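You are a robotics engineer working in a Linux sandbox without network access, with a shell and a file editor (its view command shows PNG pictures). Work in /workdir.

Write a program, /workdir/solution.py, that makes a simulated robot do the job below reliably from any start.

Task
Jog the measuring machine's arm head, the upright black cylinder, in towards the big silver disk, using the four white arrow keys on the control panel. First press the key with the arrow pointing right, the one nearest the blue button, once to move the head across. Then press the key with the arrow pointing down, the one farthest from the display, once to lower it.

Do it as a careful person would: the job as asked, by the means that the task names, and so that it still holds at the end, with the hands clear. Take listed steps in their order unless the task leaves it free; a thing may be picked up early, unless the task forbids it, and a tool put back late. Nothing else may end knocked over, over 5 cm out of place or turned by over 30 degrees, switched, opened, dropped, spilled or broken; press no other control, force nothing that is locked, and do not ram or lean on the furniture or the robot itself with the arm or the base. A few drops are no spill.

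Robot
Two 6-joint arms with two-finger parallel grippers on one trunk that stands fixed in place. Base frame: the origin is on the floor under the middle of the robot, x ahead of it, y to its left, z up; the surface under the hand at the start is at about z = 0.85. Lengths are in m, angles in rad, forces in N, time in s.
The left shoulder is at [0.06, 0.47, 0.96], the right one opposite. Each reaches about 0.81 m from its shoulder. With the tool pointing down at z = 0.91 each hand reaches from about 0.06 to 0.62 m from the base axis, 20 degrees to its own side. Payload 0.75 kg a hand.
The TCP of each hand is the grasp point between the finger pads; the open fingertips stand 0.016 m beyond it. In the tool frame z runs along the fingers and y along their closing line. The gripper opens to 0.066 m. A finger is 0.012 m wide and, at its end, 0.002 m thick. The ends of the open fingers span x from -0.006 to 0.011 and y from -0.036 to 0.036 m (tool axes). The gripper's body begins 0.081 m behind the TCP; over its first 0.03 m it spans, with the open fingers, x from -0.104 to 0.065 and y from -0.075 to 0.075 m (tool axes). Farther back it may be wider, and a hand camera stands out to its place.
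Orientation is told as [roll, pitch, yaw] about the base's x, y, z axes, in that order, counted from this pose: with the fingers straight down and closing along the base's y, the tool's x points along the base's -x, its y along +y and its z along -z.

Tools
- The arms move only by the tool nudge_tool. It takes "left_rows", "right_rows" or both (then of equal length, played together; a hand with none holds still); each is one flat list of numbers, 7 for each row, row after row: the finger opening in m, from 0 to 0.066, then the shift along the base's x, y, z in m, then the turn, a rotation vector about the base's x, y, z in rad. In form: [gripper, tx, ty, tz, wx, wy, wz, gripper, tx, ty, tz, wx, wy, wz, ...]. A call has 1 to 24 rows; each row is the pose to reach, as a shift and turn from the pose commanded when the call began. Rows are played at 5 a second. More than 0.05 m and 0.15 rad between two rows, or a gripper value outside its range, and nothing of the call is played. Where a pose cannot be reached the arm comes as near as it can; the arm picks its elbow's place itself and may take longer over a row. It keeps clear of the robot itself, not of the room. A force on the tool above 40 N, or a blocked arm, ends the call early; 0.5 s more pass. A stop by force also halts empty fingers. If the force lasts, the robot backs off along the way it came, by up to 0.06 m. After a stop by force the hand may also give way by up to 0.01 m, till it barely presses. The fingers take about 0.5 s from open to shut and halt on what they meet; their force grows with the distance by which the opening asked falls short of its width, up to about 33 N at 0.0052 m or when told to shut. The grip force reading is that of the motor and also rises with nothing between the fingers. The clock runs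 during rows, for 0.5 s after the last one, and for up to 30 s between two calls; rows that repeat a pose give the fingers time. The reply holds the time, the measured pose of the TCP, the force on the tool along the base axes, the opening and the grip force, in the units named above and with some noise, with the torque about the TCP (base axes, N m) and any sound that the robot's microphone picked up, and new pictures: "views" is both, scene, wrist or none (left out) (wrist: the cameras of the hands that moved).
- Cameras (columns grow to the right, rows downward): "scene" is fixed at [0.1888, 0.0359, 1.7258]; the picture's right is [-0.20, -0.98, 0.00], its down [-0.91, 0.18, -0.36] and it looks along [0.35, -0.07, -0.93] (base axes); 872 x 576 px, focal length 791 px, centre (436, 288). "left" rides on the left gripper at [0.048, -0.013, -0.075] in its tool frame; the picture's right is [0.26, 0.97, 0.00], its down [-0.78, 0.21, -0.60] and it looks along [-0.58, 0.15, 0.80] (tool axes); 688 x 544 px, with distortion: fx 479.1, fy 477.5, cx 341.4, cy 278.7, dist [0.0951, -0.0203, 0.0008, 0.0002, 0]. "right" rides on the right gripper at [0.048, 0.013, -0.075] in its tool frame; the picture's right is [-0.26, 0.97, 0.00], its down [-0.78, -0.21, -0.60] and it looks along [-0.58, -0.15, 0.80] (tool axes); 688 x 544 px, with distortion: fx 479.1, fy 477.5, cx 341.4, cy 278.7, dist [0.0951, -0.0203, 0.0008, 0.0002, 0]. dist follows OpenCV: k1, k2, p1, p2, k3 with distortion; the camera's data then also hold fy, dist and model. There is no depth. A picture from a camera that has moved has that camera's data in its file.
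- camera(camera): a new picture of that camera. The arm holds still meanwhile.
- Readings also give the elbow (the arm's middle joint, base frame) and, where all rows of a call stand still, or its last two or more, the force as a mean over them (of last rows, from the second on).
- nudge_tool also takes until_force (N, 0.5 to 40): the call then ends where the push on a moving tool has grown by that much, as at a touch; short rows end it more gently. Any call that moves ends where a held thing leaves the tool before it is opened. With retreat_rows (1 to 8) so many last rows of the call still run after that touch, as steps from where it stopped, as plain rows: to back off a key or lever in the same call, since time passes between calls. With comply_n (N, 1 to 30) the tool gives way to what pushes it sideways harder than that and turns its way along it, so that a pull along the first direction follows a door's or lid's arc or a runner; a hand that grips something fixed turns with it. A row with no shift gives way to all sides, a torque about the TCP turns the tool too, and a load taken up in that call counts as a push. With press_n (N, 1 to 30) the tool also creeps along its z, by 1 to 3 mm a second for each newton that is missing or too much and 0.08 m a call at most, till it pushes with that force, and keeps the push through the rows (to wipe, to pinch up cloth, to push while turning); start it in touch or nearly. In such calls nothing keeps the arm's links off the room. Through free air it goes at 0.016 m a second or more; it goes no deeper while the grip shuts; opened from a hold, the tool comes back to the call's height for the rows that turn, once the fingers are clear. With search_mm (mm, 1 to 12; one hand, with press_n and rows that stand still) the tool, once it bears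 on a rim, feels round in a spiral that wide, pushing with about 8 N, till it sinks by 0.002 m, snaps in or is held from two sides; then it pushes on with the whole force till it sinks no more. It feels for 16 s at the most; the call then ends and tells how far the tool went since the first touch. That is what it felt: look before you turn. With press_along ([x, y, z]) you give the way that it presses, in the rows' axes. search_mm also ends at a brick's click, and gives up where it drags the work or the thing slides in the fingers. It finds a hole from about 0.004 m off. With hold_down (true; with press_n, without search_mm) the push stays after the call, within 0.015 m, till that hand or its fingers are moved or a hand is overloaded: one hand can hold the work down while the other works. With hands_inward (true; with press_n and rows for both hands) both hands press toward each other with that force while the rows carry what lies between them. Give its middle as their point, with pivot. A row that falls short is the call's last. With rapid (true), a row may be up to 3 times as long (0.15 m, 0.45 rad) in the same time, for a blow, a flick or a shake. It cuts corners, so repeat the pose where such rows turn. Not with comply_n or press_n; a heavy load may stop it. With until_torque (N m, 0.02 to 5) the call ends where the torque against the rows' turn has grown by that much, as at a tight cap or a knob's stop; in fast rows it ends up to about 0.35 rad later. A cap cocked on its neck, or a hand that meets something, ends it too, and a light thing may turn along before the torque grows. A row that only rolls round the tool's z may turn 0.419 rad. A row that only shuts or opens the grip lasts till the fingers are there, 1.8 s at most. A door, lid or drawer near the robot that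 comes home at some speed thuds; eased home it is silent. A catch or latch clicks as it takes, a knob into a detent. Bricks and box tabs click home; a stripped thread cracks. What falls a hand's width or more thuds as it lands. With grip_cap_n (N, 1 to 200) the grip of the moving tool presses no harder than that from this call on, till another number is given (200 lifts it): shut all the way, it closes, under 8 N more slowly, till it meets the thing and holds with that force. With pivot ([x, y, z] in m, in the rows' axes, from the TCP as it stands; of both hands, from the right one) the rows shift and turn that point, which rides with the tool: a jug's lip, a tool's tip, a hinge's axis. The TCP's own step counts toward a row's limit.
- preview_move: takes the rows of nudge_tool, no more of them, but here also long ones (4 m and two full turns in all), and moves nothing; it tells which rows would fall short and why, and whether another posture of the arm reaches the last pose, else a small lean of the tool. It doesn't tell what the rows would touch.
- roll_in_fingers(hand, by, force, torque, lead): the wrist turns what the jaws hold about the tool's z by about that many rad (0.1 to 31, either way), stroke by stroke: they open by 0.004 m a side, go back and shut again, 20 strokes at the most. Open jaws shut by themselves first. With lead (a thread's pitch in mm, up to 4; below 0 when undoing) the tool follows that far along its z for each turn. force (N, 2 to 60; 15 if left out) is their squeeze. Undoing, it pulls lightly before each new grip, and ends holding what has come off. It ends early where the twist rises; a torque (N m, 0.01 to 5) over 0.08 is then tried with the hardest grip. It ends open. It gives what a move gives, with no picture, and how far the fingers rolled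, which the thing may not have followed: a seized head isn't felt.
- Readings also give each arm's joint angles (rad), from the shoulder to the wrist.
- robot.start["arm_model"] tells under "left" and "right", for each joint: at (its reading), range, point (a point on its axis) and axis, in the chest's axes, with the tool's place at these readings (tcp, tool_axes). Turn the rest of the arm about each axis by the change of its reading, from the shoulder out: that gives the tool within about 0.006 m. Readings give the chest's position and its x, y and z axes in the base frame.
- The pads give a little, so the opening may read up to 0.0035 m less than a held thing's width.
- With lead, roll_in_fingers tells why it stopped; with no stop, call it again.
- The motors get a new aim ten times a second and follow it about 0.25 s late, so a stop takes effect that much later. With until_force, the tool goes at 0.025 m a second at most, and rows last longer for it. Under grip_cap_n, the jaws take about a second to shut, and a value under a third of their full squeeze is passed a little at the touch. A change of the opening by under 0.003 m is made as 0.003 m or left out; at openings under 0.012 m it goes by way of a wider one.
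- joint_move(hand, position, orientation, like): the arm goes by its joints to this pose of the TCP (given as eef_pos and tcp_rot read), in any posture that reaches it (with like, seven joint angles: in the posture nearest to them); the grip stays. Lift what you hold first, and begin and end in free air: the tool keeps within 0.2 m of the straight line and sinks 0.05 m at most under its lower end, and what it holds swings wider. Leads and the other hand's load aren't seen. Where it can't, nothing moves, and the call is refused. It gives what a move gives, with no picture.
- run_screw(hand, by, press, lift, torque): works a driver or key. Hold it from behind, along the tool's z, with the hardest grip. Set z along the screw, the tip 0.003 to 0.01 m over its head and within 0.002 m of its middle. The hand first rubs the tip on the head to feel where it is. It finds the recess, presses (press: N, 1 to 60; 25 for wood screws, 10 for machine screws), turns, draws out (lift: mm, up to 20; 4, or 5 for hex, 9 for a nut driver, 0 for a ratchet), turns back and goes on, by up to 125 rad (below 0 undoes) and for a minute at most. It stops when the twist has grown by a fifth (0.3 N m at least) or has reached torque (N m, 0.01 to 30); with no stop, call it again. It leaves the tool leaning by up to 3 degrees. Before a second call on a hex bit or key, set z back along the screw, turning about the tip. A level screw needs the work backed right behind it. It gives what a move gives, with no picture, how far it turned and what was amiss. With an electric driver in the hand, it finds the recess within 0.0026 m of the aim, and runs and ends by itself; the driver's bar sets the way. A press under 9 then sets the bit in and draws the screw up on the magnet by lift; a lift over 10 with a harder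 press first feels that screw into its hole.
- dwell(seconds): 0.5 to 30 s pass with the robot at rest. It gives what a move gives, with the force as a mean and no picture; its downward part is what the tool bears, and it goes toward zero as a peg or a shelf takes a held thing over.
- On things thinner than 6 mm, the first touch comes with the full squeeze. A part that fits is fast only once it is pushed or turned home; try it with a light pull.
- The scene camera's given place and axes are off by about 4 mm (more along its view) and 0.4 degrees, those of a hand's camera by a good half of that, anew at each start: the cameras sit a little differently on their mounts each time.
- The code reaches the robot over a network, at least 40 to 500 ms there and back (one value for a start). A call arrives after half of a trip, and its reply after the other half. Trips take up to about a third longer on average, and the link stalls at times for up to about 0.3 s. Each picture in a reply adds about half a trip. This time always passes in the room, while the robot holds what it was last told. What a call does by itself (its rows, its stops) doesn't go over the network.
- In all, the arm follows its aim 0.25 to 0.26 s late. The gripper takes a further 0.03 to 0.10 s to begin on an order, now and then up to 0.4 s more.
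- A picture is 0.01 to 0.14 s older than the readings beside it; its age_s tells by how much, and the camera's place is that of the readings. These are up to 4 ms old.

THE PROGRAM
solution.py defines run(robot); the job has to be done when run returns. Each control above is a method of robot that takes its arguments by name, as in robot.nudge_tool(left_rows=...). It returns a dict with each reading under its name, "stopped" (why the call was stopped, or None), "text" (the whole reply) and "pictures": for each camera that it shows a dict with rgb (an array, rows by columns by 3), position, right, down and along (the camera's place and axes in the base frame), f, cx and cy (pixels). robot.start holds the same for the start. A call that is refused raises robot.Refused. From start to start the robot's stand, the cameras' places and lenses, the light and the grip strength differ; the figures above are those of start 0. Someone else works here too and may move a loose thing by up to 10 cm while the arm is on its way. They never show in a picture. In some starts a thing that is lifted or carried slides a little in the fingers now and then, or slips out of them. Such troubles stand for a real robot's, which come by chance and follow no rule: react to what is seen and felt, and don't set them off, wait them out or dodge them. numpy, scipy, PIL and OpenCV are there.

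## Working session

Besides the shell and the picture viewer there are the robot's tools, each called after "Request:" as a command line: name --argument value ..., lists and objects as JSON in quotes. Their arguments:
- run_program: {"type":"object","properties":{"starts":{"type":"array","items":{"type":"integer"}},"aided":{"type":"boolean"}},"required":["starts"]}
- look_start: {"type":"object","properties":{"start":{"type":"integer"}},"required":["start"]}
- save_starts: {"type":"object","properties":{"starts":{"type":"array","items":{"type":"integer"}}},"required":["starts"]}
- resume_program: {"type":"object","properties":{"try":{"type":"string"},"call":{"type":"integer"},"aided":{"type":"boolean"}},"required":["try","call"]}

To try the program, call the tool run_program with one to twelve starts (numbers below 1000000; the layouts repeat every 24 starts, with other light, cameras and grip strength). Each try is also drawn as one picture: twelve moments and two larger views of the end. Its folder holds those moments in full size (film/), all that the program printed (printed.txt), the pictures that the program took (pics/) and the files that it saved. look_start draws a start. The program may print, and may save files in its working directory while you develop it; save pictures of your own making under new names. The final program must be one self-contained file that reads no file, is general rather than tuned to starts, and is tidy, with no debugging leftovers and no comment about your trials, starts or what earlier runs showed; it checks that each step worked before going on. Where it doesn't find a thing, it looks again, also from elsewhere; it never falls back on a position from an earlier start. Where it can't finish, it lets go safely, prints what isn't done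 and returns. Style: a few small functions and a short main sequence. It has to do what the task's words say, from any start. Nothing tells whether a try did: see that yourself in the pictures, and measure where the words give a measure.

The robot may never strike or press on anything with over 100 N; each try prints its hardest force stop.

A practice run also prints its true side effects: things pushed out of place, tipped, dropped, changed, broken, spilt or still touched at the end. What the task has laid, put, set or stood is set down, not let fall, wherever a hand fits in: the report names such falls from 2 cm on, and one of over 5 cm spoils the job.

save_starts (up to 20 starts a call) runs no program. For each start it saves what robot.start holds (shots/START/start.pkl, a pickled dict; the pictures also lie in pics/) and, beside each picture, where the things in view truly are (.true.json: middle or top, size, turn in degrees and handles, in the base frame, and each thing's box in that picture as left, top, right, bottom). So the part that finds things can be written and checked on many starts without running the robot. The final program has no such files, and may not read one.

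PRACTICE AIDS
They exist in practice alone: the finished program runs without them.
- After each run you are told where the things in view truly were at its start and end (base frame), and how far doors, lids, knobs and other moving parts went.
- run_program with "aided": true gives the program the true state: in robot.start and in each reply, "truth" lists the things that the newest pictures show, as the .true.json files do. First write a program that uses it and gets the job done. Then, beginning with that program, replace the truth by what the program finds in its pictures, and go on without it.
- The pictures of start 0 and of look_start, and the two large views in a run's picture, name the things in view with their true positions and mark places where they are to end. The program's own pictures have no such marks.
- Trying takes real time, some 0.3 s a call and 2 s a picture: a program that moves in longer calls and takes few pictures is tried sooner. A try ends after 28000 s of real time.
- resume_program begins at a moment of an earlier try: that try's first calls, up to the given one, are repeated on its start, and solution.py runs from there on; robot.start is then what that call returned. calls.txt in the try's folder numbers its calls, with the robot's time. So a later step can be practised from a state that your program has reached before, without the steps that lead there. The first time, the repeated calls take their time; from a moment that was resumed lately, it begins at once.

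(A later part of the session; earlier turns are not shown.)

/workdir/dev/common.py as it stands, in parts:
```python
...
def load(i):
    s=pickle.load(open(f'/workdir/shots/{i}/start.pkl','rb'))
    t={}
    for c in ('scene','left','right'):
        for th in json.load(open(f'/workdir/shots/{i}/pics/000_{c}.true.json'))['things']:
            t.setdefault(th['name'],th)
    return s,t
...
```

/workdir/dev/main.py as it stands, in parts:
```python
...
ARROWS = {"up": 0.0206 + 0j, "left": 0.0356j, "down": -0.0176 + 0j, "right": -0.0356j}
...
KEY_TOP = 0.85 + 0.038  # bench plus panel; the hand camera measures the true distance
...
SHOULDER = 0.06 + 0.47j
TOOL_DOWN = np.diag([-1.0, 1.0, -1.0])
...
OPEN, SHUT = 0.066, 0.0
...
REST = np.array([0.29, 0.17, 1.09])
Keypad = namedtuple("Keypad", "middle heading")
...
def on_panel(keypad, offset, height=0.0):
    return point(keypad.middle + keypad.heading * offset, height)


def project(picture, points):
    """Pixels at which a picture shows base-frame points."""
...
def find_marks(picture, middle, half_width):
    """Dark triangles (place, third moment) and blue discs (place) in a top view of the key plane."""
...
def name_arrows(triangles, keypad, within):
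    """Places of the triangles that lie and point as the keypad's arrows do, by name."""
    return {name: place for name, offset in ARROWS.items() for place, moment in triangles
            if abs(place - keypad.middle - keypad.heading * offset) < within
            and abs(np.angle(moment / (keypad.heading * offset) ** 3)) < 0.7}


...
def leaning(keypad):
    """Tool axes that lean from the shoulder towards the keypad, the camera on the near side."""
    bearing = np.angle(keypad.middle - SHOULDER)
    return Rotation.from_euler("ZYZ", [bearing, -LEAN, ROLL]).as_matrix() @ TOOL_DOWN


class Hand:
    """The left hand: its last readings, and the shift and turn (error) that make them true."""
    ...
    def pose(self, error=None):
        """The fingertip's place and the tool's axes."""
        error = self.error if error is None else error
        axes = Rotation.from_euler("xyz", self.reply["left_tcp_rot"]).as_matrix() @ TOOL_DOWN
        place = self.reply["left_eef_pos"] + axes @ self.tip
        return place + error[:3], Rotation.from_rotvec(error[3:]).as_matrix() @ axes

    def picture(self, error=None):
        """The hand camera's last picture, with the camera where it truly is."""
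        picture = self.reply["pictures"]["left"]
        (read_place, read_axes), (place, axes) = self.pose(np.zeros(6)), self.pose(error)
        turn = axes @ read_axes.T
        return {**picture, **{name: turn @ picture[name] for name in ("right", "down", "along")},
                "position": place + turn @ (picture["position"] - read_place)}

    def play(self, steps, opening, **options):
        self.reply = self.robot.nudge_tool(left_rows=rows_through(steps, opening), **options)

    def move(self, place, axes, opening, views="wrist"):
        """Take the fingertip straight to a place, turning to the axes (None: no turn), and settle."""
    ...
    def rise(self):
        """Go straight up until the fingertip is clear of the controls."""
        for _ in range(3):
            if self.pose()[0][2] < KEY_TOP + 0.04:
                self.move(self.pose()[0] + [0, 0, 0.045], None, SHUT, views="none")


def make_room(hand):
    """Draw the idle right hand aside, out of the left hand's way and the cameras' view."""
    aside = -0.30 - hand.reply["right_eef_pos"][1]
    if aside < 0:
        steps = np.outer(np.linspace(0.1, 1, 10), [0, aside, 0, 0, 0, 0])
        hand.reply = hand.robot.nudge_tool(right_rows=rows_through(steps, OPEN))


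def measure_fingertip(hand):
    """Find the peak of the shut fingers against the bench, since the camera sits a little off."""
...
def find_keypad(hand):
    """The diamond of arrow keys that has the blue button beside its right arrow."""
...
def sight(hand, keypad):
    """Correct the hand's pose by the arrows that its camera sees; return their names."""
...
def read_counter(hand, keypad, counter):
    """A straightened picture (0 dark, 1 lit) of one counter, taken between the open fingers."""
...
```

```bash
cd /workdir; for s in 2 3 31 40 55 17; do echo "=== $s"; ls runs/010_start$s | tr '\n' ' '; echo; grep -n -i -B1 -A1 "click\|BOTTOM\|stopped" runs/010_start$s/printed.txt | cut -c1-260; done
```

```text
=== 2
calls.txt film film.png log.pkl pics printed.txt solution.py 
12-   sight dru [-0.2 -4.1 11.6] [-6.   1.7  4.2] right [ 0.4 -0.1 18.8]
13:t=17.9 n=9 d=[ -0.   -0.  -42.8] F=[0.7, -0.4, 16.7] |F|=17  click
14:BOTTOM h=-2.1 [0.7, -0.4, 16.7] [('jog right key', 0.0025)]
15:t=19.5 n=4 d=[  0.   0. 120.] F=[-1.7, 1.8, -8.2] |F|=9  click
16-t=22.1 n=9 d=[-149.3   65.4   55.5] F=[10.5, -13.3, 2.2] |F|=17  
--
29-   sight dlr [-0.2 -3.9 11.6] [-5.9  1.7  4.5] down [-0.1  0.8 20.1]
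30:t=33.9 n=9 d=[ -0.   -0.  -44.1] F=[0.2, 0.8, 16.9] |F|=17  click
31:BOTTOM h=-2.0 [0.2, 0.8, 16.9] [('jog down key', 0.0025)]
32-t=35.6 n=4 d=[  0.   0. 120.] F=[-2.3, 0.2, -8.9] |F|=9  
=== 3
calls.txt film film.png log.pkl pics printed.txt solution.py 
12-   sight dru [-11.2  10.8   4.8] [ 0.3 -0.8 -2.4] right [ 1.1 -0.5 19.7]
13:t=18.0 n=9 d=[ -0.   -0.  -43.7] F=[8.1, -8.3, 12.9] |F|=17  click
14:BOTTOM h=-1.5 [8.1, -8.3, 12.9] [('jog right key', 0.0025)]
15-t=19.6 n=4 d=[  0.   0. 120.] F=[-0.9, 1.7, -9.6] |F|=10  
--
29-   sight dlru [-10.8  11.2   4.3] [ 0.1 -1.2 -2.4] down [ 1.1  0.1 19.9]
30:t=33.7 n=9 d=[ -0.   -0.  -43.9] F=[4.6, -1.0, 15.7] |F|=16  click
31:BOTTOM h=-0.3 [4.6, -1.0, 15.7] [('jog down key', 0.0025)]
32:t=35.3 n=4 d=[  0.   0. 120.] F=[0.1, 0.2, -9.3] |F|=9  click, click
33-t=37.6 n=8 d=[-129.    39.2   59. ] F=[11.1, -13.5, 1.6] |F|=18  
=== 31
calls.txt film film.png log.pkl pics printed.txt solution.py 
10-   sight dru [-3.8 -6.7 -1.5] [-1.3 -0.   0.4] right [ 0.5  1.3 21.6]
11:t=12.0 n=10 d=[ -0.   -0.  -45.6] F=[7.6, -4.9, 16.7] |F|=19  click
12:BOTTOM h=-3.1 [7.6, -4.9, 16.7] [('jog right key', 0.0025)]
13-t=13.4 n=4 d=[  0.   0. 120.] F=[-1.9, 1.4, -8.3] |F|=9  
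--
27-   sight dlru [-3.6 -6.6 -1.1] [-1.2 -0.5  0.5] down [-0.6  0.1 19.6]
28:t=26.0 n=9 d=[ -0.   -0.  -43.6] F=[-0.1, 0.1, 16.9] |F|=17  click
29:BOTTOM h=-2.9 [-0.1, 0.1, 16.9] [('jog down key', 0.0025)]
30:t=27.4 n=4 d=[  0.   0. 120.] F=[-0.4, 1.6, -8.1] |F|=8  click
31-t=29.5 n=8 d=[-137.    21.3   55.1] F=[11.0, -11.7, 1.0] |F|=16  
=== 40
calls.txt film film.png log.pkl pics printed.txt solution.py 
12-   sight dru [ 3.5 16.5  3.6] [-5.8  4.4  4.8] right [ 0.3  1.2 17.8]
13:t=18.8 n=9 d=[ -0.   -0.  -41.8] F=[3.7, -4.1, 16.9] |F|=18  click, click
14:BOTTOM h=-0.8 [3.7, -4.1, 16.9] [('jog right key', 0.0025)]
15-t=20.6 n=4 d=[  0.   0. 120.] F=[0.8, 1.0, -8.4] |F|=8  
--
29-   sight dlru [ 3.9 18.1  3.6] [-5.9  3.7  5.4] down [-0.8  0.6 19.3]
30:t=35.9 n=9 d=[ -0.   -0.  -43.3] F=[-1.7, 0.5, 18.9] |F|=19  click
31:BOTTOM h=-0.6 [-1.7, 0.5, 18.9] [('jog down key', 0.0025)]
32-t=37.6 n=4 d=[  0.   0. 120.] F=[-1.2, 1.1, -7.3] |F|=7  
=== 55
calls.txt film film.png log.pkl pics printed.txt solution.py 
10-   sight dru [ 9.  -2.5  1.9] [-1.   0.   0.8] right [ 1.7  0.6 21.9]
11:t=16.9 n=10 d=[ -0.   -0.  -45.9] F=[4.2, -3.9, 15.3] |F|=16  click, click
12:BOTTOM h=-3.7 [4.2, -3.9, 15.3] [('jog right key', 0.0025)]
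13-t=18.6 n=4 d=[  0.   0. 120.] F=[-2.2, 2.0, -6.6] |F|=7  
--
27-   sight dlr [ 8.6 -1.8  2.7] [-1.2  0.   0.6] down [-2.  -0.1 19.4]
28:t=33.5 n=9 d=[ -0.   -0.  -43.4] F=[-1.4, 1.5, 16.9] |F|=17  click
29:BOTTOM h=-3.2 [-1.4, 1.5, 16.9] [('jog down key', 0.0025)]
30-t=35.3 n=4 d=[  0.   0. 120.] F=[-0.8, 0.6, -8.1] |F|=8  
=== 17
calls.txt film film.png log.pkl pics printed.txt solution.py 
12-   sight dru [-8.  -6.4 -3.4] [ 1.5  0.9 -0.6] right [ 0.8 -1.3 20.2]
13:t=17.2 n=9 d=[ -0.   -0.  -44.2] F=[2.8, -1.1, 17.1] |F|=17  click
14:BOTTOM h=-2.7 [2.8, -1.1, 17.1] [('jog right key', 0.0025)]
15-t=18.7 n=4 d=[  0.   0. 120.] F=[-1.6, 0.9, -10.0] |F|=10  
--
29-   sight dlru [-8.1 -6.3 -3.8] [ 1.4  0.6 -0.7] down [ 0.1 -0.1 19.9]
30:t=32.3 n=9 d=[ -0.   -0.  -43.9] F=[0.8, -1.4, 18.1] |F|=18  click
31:BOTTOM h=-3.0 [0.8, -1.4, 18.1] [('jog down key', 0.0025)]
32:t=33.6 n=4 d=[  0.   0. 120.] F=[5.8, -6.2, 4.5] |F|=10 stopped in row 3 (left hand): the force on the tool passed its limit at 40 N (the readings are from after the stop); the commanded pose is now the measured one 
33-t=35.0 n=4 d=[ 0.  0. 45.] F=[-1.2, 1.5, -10.8] |F|=11  
```

```bash
cd /workdir; python -c "
import pickle
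log=pickle.load(open('runs/010_start40/log.pkl','rb'))
for l in log:
    if l[0]=='bottom':
        print(l[1]['text']); print({k:v for k,v in l[1].items() if k not in('pictures','text','truth')}); print(l[1]['truth'])
        break
"; cat runs/010_start40/calls.txt | cut -c1-200
```

```text
clock: 18.8
left_eef_pos: [0.5714, 0.0198, 0.9013]
left_tcp_rot: [-0.188, -0.719, -0.318]
left_force: [3.7, -4.1, 16.9]
left_torque: [0.21, 0.43, 0.03]
left_opening: 0.0
left_finger_force: 24.3
left_joint angles: [0.752, 0.806, 0.0, 1.019, -0.183, 0.592, 0.476]
left_elbow: [0.2481, 0.294, 1.125]
right_eef_pos: [0.2787, -0.2995, 1.1148]
right_tcp_rot: [-0.01, 0.016, 0.0]
right_force: [5.0, 5.1, 1.9]
right_torque: [-0.1, -0.02, -0.03]
right_opening: 0.0659
right_finger_force: 0.1
right_joint angles: [0.661, -0.244, 0.0, 1.653, 0.002, 1.754, 0.661]
right_elbow: [0.0481, -0.479, 1.2652]
left joints allow a turn about the tool's z of: [3.491, -2.443]
chest position: [-0.0004, 0.0001, 0.9599]
chest axes: [[1.0, 0.0, 0.0005], [0.0, 1.0, -0.0001], [-0.0005, 0.0001, 1.0]]
heard: click, click
{'stopped': None, 'clock': 18.8, 'left_eef_pos': [0.5714, 0.0198, 0.9013], 'left_tcp_rot': [-0.188, -0.719, -0.318], 'left_force': [3.7, -4.1, 16.9], 'left_torque': [0.21, 0.43, 0.03], 'left_opening': 0.0, 'left_finger_force': 24.3, 'left_joint angles': [0.752, 0.806, 0.0, 1.019, -0.183, 0.592, 0.476], 'left_elbow': [0.2481, 0.294, 1.125], 'right_eef_pos': [0.2787, -0.2995, 1.1148], 'right_tcp_rot': [-0.01, 0.016, 0.0], 'right_force': [5.0, 5.1, 1.9], 'right_torque': [-0.1, -0.02, -0.03], 'right_opening': 0.0659, 'right_finger_force': 0.1, 'right_joint angles': [0.661, -0.244, 0.0, 1.653, 0.002, 1.754, 0.661], 'right_elbow': [0.0481, -0.479, 1.2652], "left joints allow a turn about the tool's z of": [3.491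, -2.443], 'chest position': [-0.0004, 0.0001, 0.9599], 'chest axes': [[1.0, 0.0, 0.0005], [0.0, 1.0, -0.0001], [-0.0005, 0.0001, 1.0]], 'heard': 'click, click'}
[{'name': 'jog right key', 'centre': [0.572, 0.028, 0.883], 'handles': [[0.572, 0.028, 0.885]], 'moves': 'slides', 'axis': [0.0, 0.0, -1.0], 'now': 0.0025, 'shut_open': [0.0, 0.002]}, {'name': 'jog down key', 'centre': [0.554, 0.064, 0.885], 'handles': [[0.554, 0.064, 0.888]], 'moves': 'slides', 'axis': [0.0, 0.0, -1.0], 'now': -0.0, 'shut_open': [0.0, 0.002]}, {'name': 'jog up key', 'centre': [0.593, 0.064, 0.885], 'handles': [[0.593, 0.064, 0.888]], 'moves': 'slides', 'axis': [0.0, 0.0, -1.0], 'now': -0.0, 'shut_open': [0.0, 0.002]}, {'name': 'home key', 'centre': [0.568, -0.035, 0.885], 'handles': [[0.568, -0.035, 0.888]], 'moves': 'slides', 'axis': [0.0, 0.0, -1.0], 'now': -0.0, 'shut_open': [0.0, 0.002]}, {'name': 'jog left key', 'centre': [0.572, 0.1, 0.885], 'handles': [[0.572, 0.1, 0.888]], 'moves': 'slides', 'axis': [0.0, 0.0, -1.0], 'now': -0.0, 'shut_open': [0.0, 0.002]}, {'name': 'zero key', 'centre': [0.568, -0.085, 0.885], 'handles': [[0.568, -0.085, 0.888]], 'moves': 'slides', 'axis': [0.0, 0.0, -1.0], 'now': -0.0, 'shut_open': [0.0, 0.002]}, {'name': 'speed dial', 'centre': [0.587, 0.162, 0.89], 'handles': [[0.587, 0.162, 0.895]], 'moves': 'turns', 'axis': [0.0, 0.0, -1.0], 'pivot': [0.587, 0.162, 0.88], 'now': 60.0, 'shut_open': [0.0, 120.0]}, {'name': 'measure key', 'centre': [0.568, -0.135, 0.885], 'handles': [[0.568, -0.135, 0.888]], 'moves': 'slides', 'axis': [0.0, 0.0, -1.0], 'now': -0.0, 'shut_open': [0.0, 0.002]}, {'name': 'scan key', 'centre': [0.568, -0.185, 0.885], 'handles': [[0.568, -0.185, 0.888]], 'moves': 'slides', 'axis': [0.0, 0.0, -1.0], 'now': -0.0, 'shut_open': [0.0, 0.002]},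 {'name': 'emergency stop', 'centre': [0.647, -0.178, 0.905], 'handles': [[0.647, -0.178, 0.907]], 'moves': 'slides', 'axis': [0.0, 0.0, -1.0], 'now': -0.0, 'shut_open': [0.0, 0.006]}, {'name': 'axis dial', 'centre': [0.587, 0.258, 0.89], 'handles': [[0.587, 0.258, 0.895]], 'moves': 'turns', 'axis': [0.0, 0.0, -1.0], 'pivot': [0.587, 0.258, 0.88], 'now': 0.0, 'shut_open': [0.0, 120.0]}, {'name': 'mains switch', 'centre': [0.657, 0.255, 0.89], 'handles': [[0.657, 0.255, 0.895]], 'moves': 'turns', 'axis': [0.0, 0.0, -1.0], 'pivot': [0.657, 0.255, 0.88], 'now': 90.0, 'shut_open': [0.0, 90.0]}, {'name': 'front clamp shoe', 'centre': [0.837, 0.023, 1.0], 'moves': 'slides', 'axis': [0.0, 0.0, 1.0], 'now': -0.0, 'shut_open': [0.0, 0.001]}, {'name': 'front disk clamp', 'centre': [0.838, 0.039, 1.002], 'handles': [[0.838, 0.039, 1.002]], 'moves': 'turns', 'axis': [0.0, 0.0, 1.0], 'pivot': [0.838, 0.039, 1.002], 'now': 0.0, 'shut_open': [0.0, 90.0]}, {'name': 'steel sample', 'centre': [0.639, -0.308, 0.858], 'size': [0.04, 0.04, 0.01], 'yaw': -90.0, 'tilt': 0, 'foot_top_z': [0.853, 0.863]}, {'name': 'alumina sample', 'centre': [0.577, -0.339, 0.859], 'size': [0.04, 0.04, 0.012], 'yaw': -90.0, 'tilt': 0, 'foot_top_z': [0.853, 0.865]}]
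1 2.7 s nudge_tool
2 4.3 s nudge_tool
3 4.9 s camera
4 8.0 s nudge_tool
5 11.1 s nudge_tool
6 12.7 s nudge_tool
7 14.4 s nudge_tool
8 16.0 s nudge_tool
9 18.8 s nudge_tool
10 20.6 s nudge_tool
11 23.2 s nudge_tool
12 24.9 s nudge_tool
13 27.9 s nudge_tool
14 29.8 s nudge_tool
15 31.4 s nudge_tool
16 33.1 s nudge_tool
17 35.9 s nudge_tool
18 37.6 s nudge_tool
19 40.0 s nudge_tool
20 43.1 s nudge_tool
```

```bash
cd /workdir; cat > dev/bot.py <<'E'
import pickle,sys,cv2,numpy as np
ims=[]
for r in sys.argv[1:]:
    log=pickle.load(open(r+'/log.pkl','rb'))
    for l in log:
        if l[0]=='bottom':
            im=l[1]['pictures']['left']['rgb'][110:310,250:450].copy()
            im=cv2.resize(im,None,fx=1.5,fy=1.5,interpolation=cv2.INTER_CUBIC)
            cv2.putText(im,r.split('start')[-1]+' '+str(l[1].get('heard')),(3,15),0,.5,(255,0,0),2)
            ims.append(im)
while len(ims)%4: ims.append(ims[0]*0)
im=np.vstack([np.hstack(ims[i:i+4]) for i in range(0,len(ims),4)])
cv2.imwrite('dev/a.png',im[...,::-1])
E
python dev/bot.py runs/010_start{2,3,31,40,55,17,4,7}
```

```text
(no output)
```

View /workdir/dev/a.png

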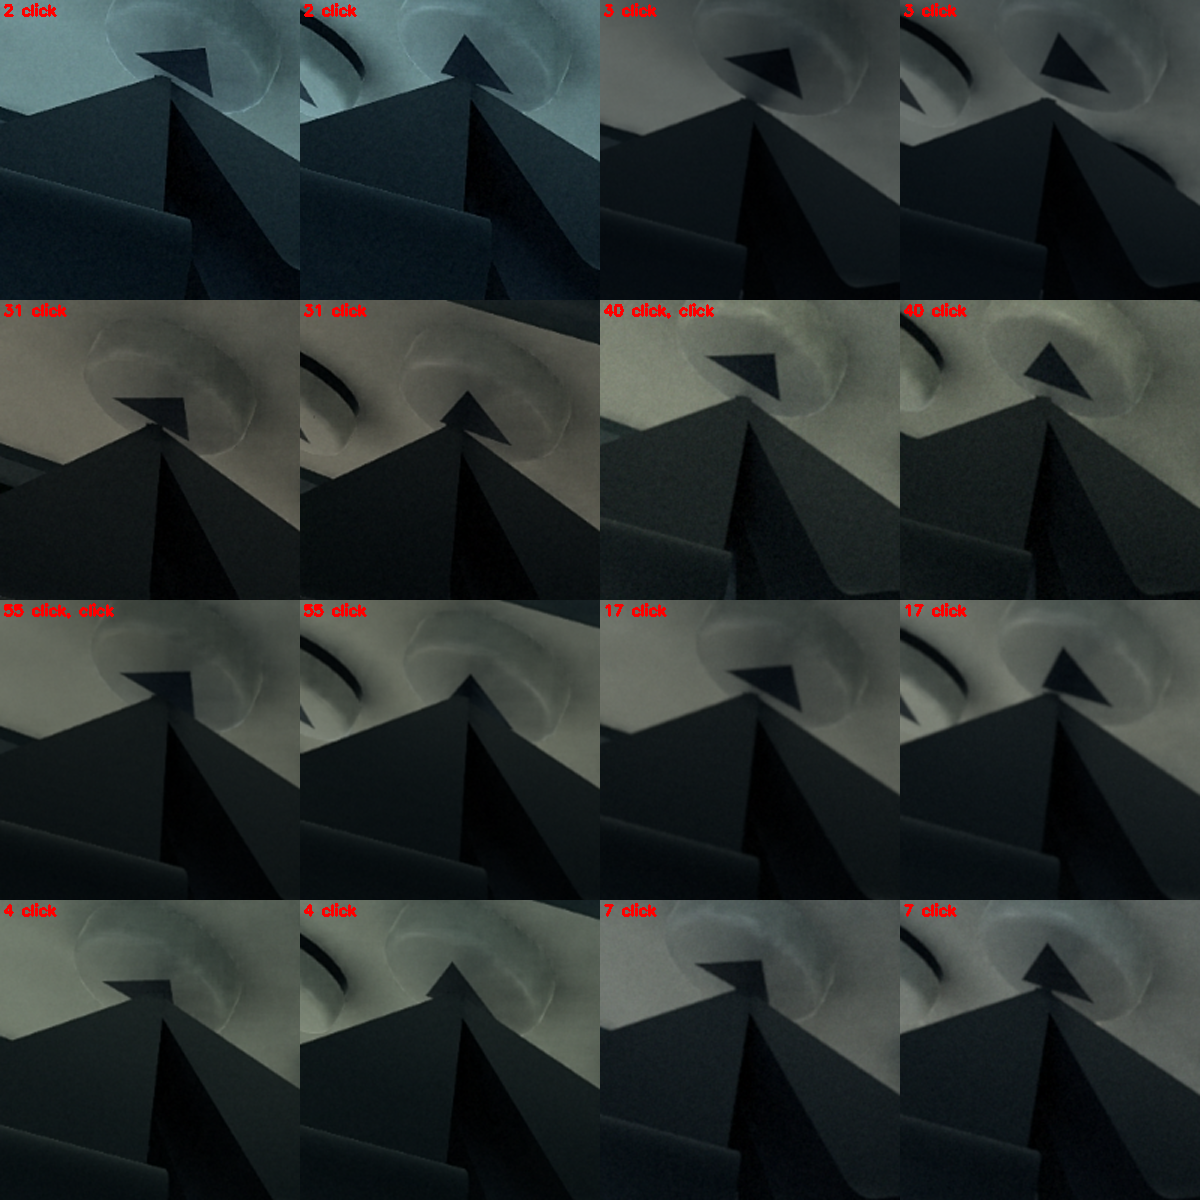

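```bash
cd /workdir; cat > dev/bot2.py <<'E'
import pickle,sys,cv2,numpy as np
sys.path.insert(0,'dev')
from main import *
class R: start=None
for r in sys.argv[1:]:
    log=pickle.load(open(r+'/log.pkl','rb'))
    keys=iter(['right','down']*5)
    for i,l in enumerate(log):
        if l[0]=='bottom':
            key=next(keys)
            s=log[i-1]; kp=Keypad(*s[4])
            h=Hand(R); h.reply,h.error,h.tip=s[1],s[2],s[3]
            u=(kp.middle-SHOULDER); u/=abs(u)
            def rel(p):
                d=p-on_panel(kp,ARROWS[key]); c=(d[0]+1j*d[1])/u
                return np.round([c.real*1e3,c.imag*1e3,d[2]*1e3],1)
            a=rel(h.pose()[0]); ax0=h.pose()[1]
            h.reply=l[1]
            b=rel(h.pose()[0]); ax1=h.pose()[1]
            pic=h.picture()
            # key triangle in the picture against the predicted place
            tri,_=find_marks(pic,kp.middle,0.08)
            ar=name_arrows(tri,kp,0.015)
            off={k:np.round(((v-kp.middle-kp.heading*ARROWS[k])/u)*1e3,1) for k,v in ar.items()}
            ray=h.pose()[0]-pic['position']; ray/=np.linalg.norm(ray)
            print(r[-7:],key,'aim',a,'bottom',b,'turn',np.degrees(Rotation.from_matrix(ax1@ax0.T).magnitude()).round(1),'ray z',ray[2].round(2),off,l[1].get('heard'))
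E
python dev/bot2.py runs/010_start{2,3,31,40,55,17,4,7,15,23}
```

```text
_start2 right aim [ 0.3  0.2 18.8] bottom [ 6.  -0.6 -2.1] turn 2.5 ray z -0.46 {'down': np.complex128(0.5-0.1j), 'right': np.complex128(-4-1.4j)} click
_start2 down aim [-0.6  0.5 20.1] bottom [ 4.3 -0.2 -2. ] turn 2.5 ray z -0.45 {'left': np.complex128(6.1+9.1j), 'right': np.complex128(-0.3-0j)} click
_start3 right aim [ 1.2  0.4 19.7] bottom [ 7.9  0.7 -1.5] turn 2.7 ray z -0.46 {'up': np.complex128(0.5-0.5j), 'down': np.complex128(0.5-0.3j)} click
_start3 down aim [ 0.7  0.9 19.9] bottom [ 6.1  0.6 -0.3] turn 2.6 ray z -0.43 {'left': np.complex128(0.5-0.9j), 'down': np.complex128(-4-1.9j), 'right': np.complex128(0.6-0.6j)} click
start31 right aim [-0.4  1.3 21.6] bottom [ 4.9  0.8 -3.1] turn 2.3 ray z -0.43 {'up': np.complex128(-0.8-1j), 'down': np.complex128(-0.2-0.5j)} click
start31 down aim [-0.5 -0.3 19.6] bottom [ 5.  -1.  -2.9] turn 2.3 ray z -0.41 {'left': np.complex128(-0.4-1.1j), 'right': np.complex128(-0.9-0.6j)} click
start40 right aim [-0.5  1.2 17.8] bottom [ 4.7 -0.5 -0.8] turn 2.4 ray z -0.46 {'up': np.complex128(0.4-1.7j), 'down': np.complex128(0.4-1.5j), 'right': np.complex128(-4.1-2.8j)} click, click
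start40 down aim [-1.  -0.1 19.3] bottom [ 4.5 -1.3 -0.6] turn 2.3 ray z -0.42 {'left': np.complex128(0.5-2.3j), 'down': np.complex128(-4.5-3.5j), 'right': np.complex128(0.3-2.2j)} click
start55 right aim [ 1.   1.6 21.9] bottom [ 5.3  0.9 -3.7] turn 2.0 ray z -0.47 {'down': np.complex128(0.5-0.8j)} click, click
start55 down aim [-1.5 -1.3 19.4] bottom [ 2.4 -1.8 -3.2] turn 2.1 ray z -0.45 {'right': np.complex128(-0.2+0j)} click
start17 right aim [ 1.4 -0.5 20.2] bottom [ 6.  -0.2 -2.7] turn 2.3 ray z -0.45 {'up': np.complex128(-0.1-0.3j), 'down': np.complex128(0.3-0.3j)} click
start17 down aim [ 0.2 -0.  19.9] bottom [ 6.3  0.4 -3. ] turn 2.5 ray z -0.45 {'left': np.complex128(-0.7-0.1j), 'right': np.complex128(-1.5+0.6j)} click
_start4 right aim [-1.3  0.6 19.4] bottom [ 2.4  0.6 -5.2] turn 2.1 ray z -0.48 {'down': np.complex128(0.2-0.6j)} click
_start4 down aim [-0.2  0.7 19.2] bottom [ 4.   0.3 -5.5] turn 1.8 ray z -0.45 {'right': np.complex128(0.1-0.6j)} click
_start7 right aim [-1.2  1.5 15.3] bottom [ 2.7  1.2 -1.8] turn 2.2 ray z -0.46 {'down': np.complex128(0.1-0.2j)} click
_start7 down aim [-0.9  0.7 18.6] bottom [ 4.9  0.2 -1.9] turn 2.3 ray z -0.44 {'left': np.complex128(-0.3-0.5j), 'right': np.complex128(-0.5-0.4j)} click
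start15 right aim [-0.3  0.2 18. ] bottom [ 4.1  0.  -3.7] turn 2.2 ray z -0.49 {'up': np.complex128(-0.2-0.6j), 'down': np.complex128(0.1-0.3j)} click
start15 down aim [-1.2  0.4 15.9] bottom [ 4.4  0.2 -3.5] turn 2.0 ray z -0.47 {'left': np.complex128(0.2-0.4j), 'right': np.complex128(-0-0.3j)} click
start23 right aim [ 0.6  0.7 19.2] bottom [ 3.8  1.2 -6.5] turn 1.8 ray z -0.49 {'down': np.complex128(0.2+0.9j)} click
start23 down aim [-0.4 -0.2 20. ] bottom [ 4.4  0.5 -6.2] turn 2.0 ray z -0.49 {'left': np.complex128(1.5+8j)} click
```

```bash
cd /workdir; cat > dev/bot3.py <<'E'
import pickle,sys,cv2,numpy as np
sys.path.insert(0,'dev')
from main import *
class R: start=None
ims=[]
for r in sys.argv[1:]:
    log=pickle.load(open(r+'/log.pkl','rb'))
    row=[]
    tipl=[l for l in log if l[0]=='tip'][0]
    items=[(tipl[1],np.zeros(6),tipl[2],None)]
    for i,l in enumerate(log):
        if l[0]=='bottom':
            s=log[i-1]
            items+=[(s[1],s[2],s[3],s[4]),(l[1],s[2],s[3],s[4])]
            break
    for reply,err,tip,kp in items:
        h=Hand(R); h.reply,h.error,h.tip=reply,err,tip
        pic=h.picture()
        im=cv2.resize(pic['rgb'][110:310,250:450],None,fx=2,fy=2,interpolation=cv2.INTER_CUBIC)
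        im=np.clip(im*1.5,0,255).astype(np.uint8)
        p=(project(pic,h.pose()[0])-[250,110]+.5)*2
        cv2.drawMarker(im,tuple(int(x) for x in p),(255,0,0),cv2.MARKER_CROSS,14,1)
        if kp:
            for k in ARROWS:
                q=(project(pic,on_panel(Keypad(*kp),ARROWS[k]))-[250,110]+.5)*2
                cv2.drawMarker(im,tuple(int(x) for x in q),(0,255,0),cv2.MARKER_CROSS,14,1)
        print(r,p/2+[250,110],tip*1e3,pic['age_s'] if 'age_s' in pic else None)
        row.append(im)
    ims.append(np.hstack(row))
cv2.imwrite('dev/a.png',np.vstack(ims)[...,::-1])
E
python dev/bot3.py runs/010_start{3,40,4}
```

```text
runs/010_start3 [347.16533978 175.4414492 ] [ 7.9884145  -1.39452647 17.97364808] 0.047
runs/010_start3 [349.31322923 174.67995911] [ 7.9884145  -1.39452647 17.97364808] 0.036
runs/010_start3 [349.68991354 173.77135939] [ 7.9884145  -1.39452647 17.97364808] 0.053
runs/010_start40 [343.95691858 174.45367156] [ 7.47181975 -2.70663094 17.85093548] 0.025
runs/010_start40 [342.5956715  174.43545815] [ 7.47181975 -2.70663094 17.85093548] 0.044
runs/010_start40 [342.45605778 173.71345577] [ 7.47181975 -2.70663094 17.85093548] 0.025
runs/010_start4 [351.90941059 172.4206646 ] [ 8.87212963  1.38261124 18.08371534] 0.023
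runs/010_start4 [353.4711436  169.77190984] [ 8.87212963  1.38261124 18.08371534] 0.05
runs/010_start4 [354.44811719 170.05332133] [ 8.87212963  1.38261124 18.08371534] 0.04
```

View /workdir/dev/a.png

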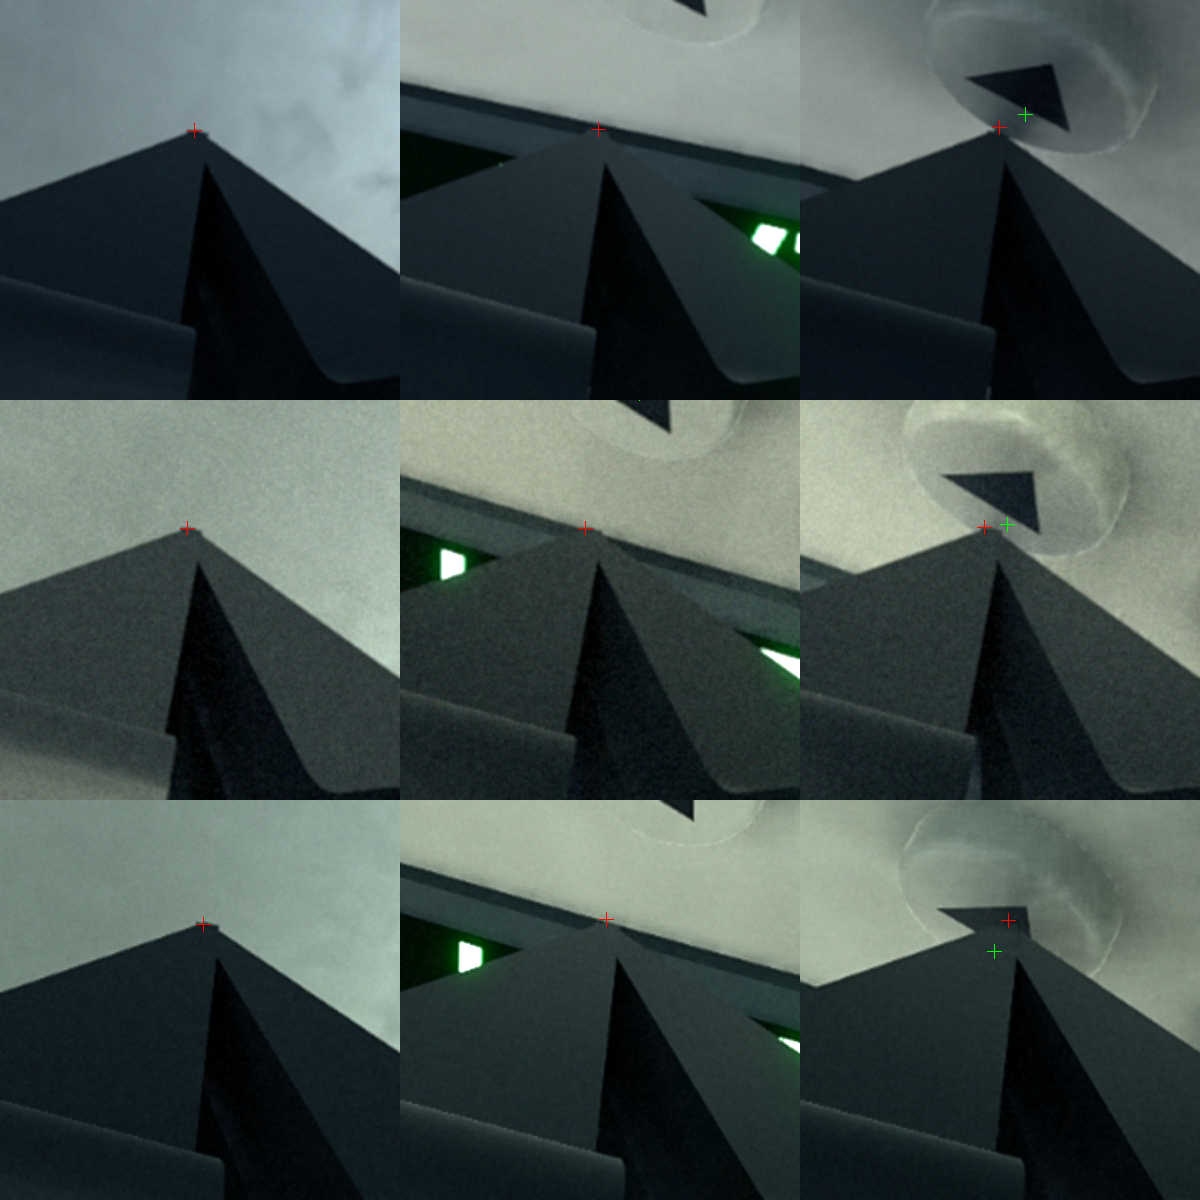

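```bash
cd /workdir; cat > dev/exp1.py <<'E'


import pickle as _pk
def aim(hand, keypad, key, short=0.005):
    out=(keypad.middle-SHOULDER)/abs(keypad.middle-SHOULDER)
    target = on_panel(keypad, ARROWS[key])-short*np.array([out.real,out.imag,0])
    hand.move(target + [0, 0, 0.055], leaning(keypad), SHUT)
    for _ in range(10):
        seen = sight(hand, keypad)
        place = hand.pose()[0]
        height, miss = place[2] - KEY_TOP, np.linalg.norm((place - target)[:2])
        if key in seen and (height < 0.022 and miss < 0.002 or height < 0.013 and miss < 0.004):
            return True
        if height < 0.01:
            break
        hand.move(target + [0, 0, height - max(0.003, 0.6 * (height - 0.016))], None, SHUT)
    return False
# step down per row, overtravel, hold rows, step up per row
VAR={'A':(.005,.024,1,.045),'B':(.005,.024,1,.02),'C':(.012,.024,2,.02),'D':(.003,.02,0,.012),'E':(.012,.03,1,.03)}
def vtap(hand,v):
    sd,over,hold,su=VAR[v]
    depth = hand.pose()[0][2] - KEY_TOP + over
    down = np.linspace(0, -depth, 2 + int(depth / sd))[1:]
    up=np.arange(su,0.1+su,su)
    heights=np.r_[down,[-depth]*hold,up-depth][:24]
    hand.play(np.outer(heights, [0, 0, 1, 0, 0, 0]), SHUT,views='none')
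    return hand.reply['text'].count('click'),bool(hand.reply['stopped'])
def run(robot):
    hand=Hand(robot); make_room(hand); measure_fingertip(hand); keypad=find_keypad(hand)
    read_counter(hand,keypad,'X')
    res={v:'' for v in VAR}; log=[]
    for n,(v,key) in enumerate(zip(itertools.cycle(VAR),['right','down','left','up']*5)):
        if aim(hand,keypad,key):
            c,s=vtap(hand,v); res[v]+=f"{key[0]}{c}{'S' if s else ''} "
        else: res[v]+=key[0]+'- '
        hand.rise()
    print(res)
    hand.move(REST, TOOL_DOWN, SHUT, views="none")
E
cat dev/main.py dev/exp1.py > solution.py
```

```text
(no output)
```

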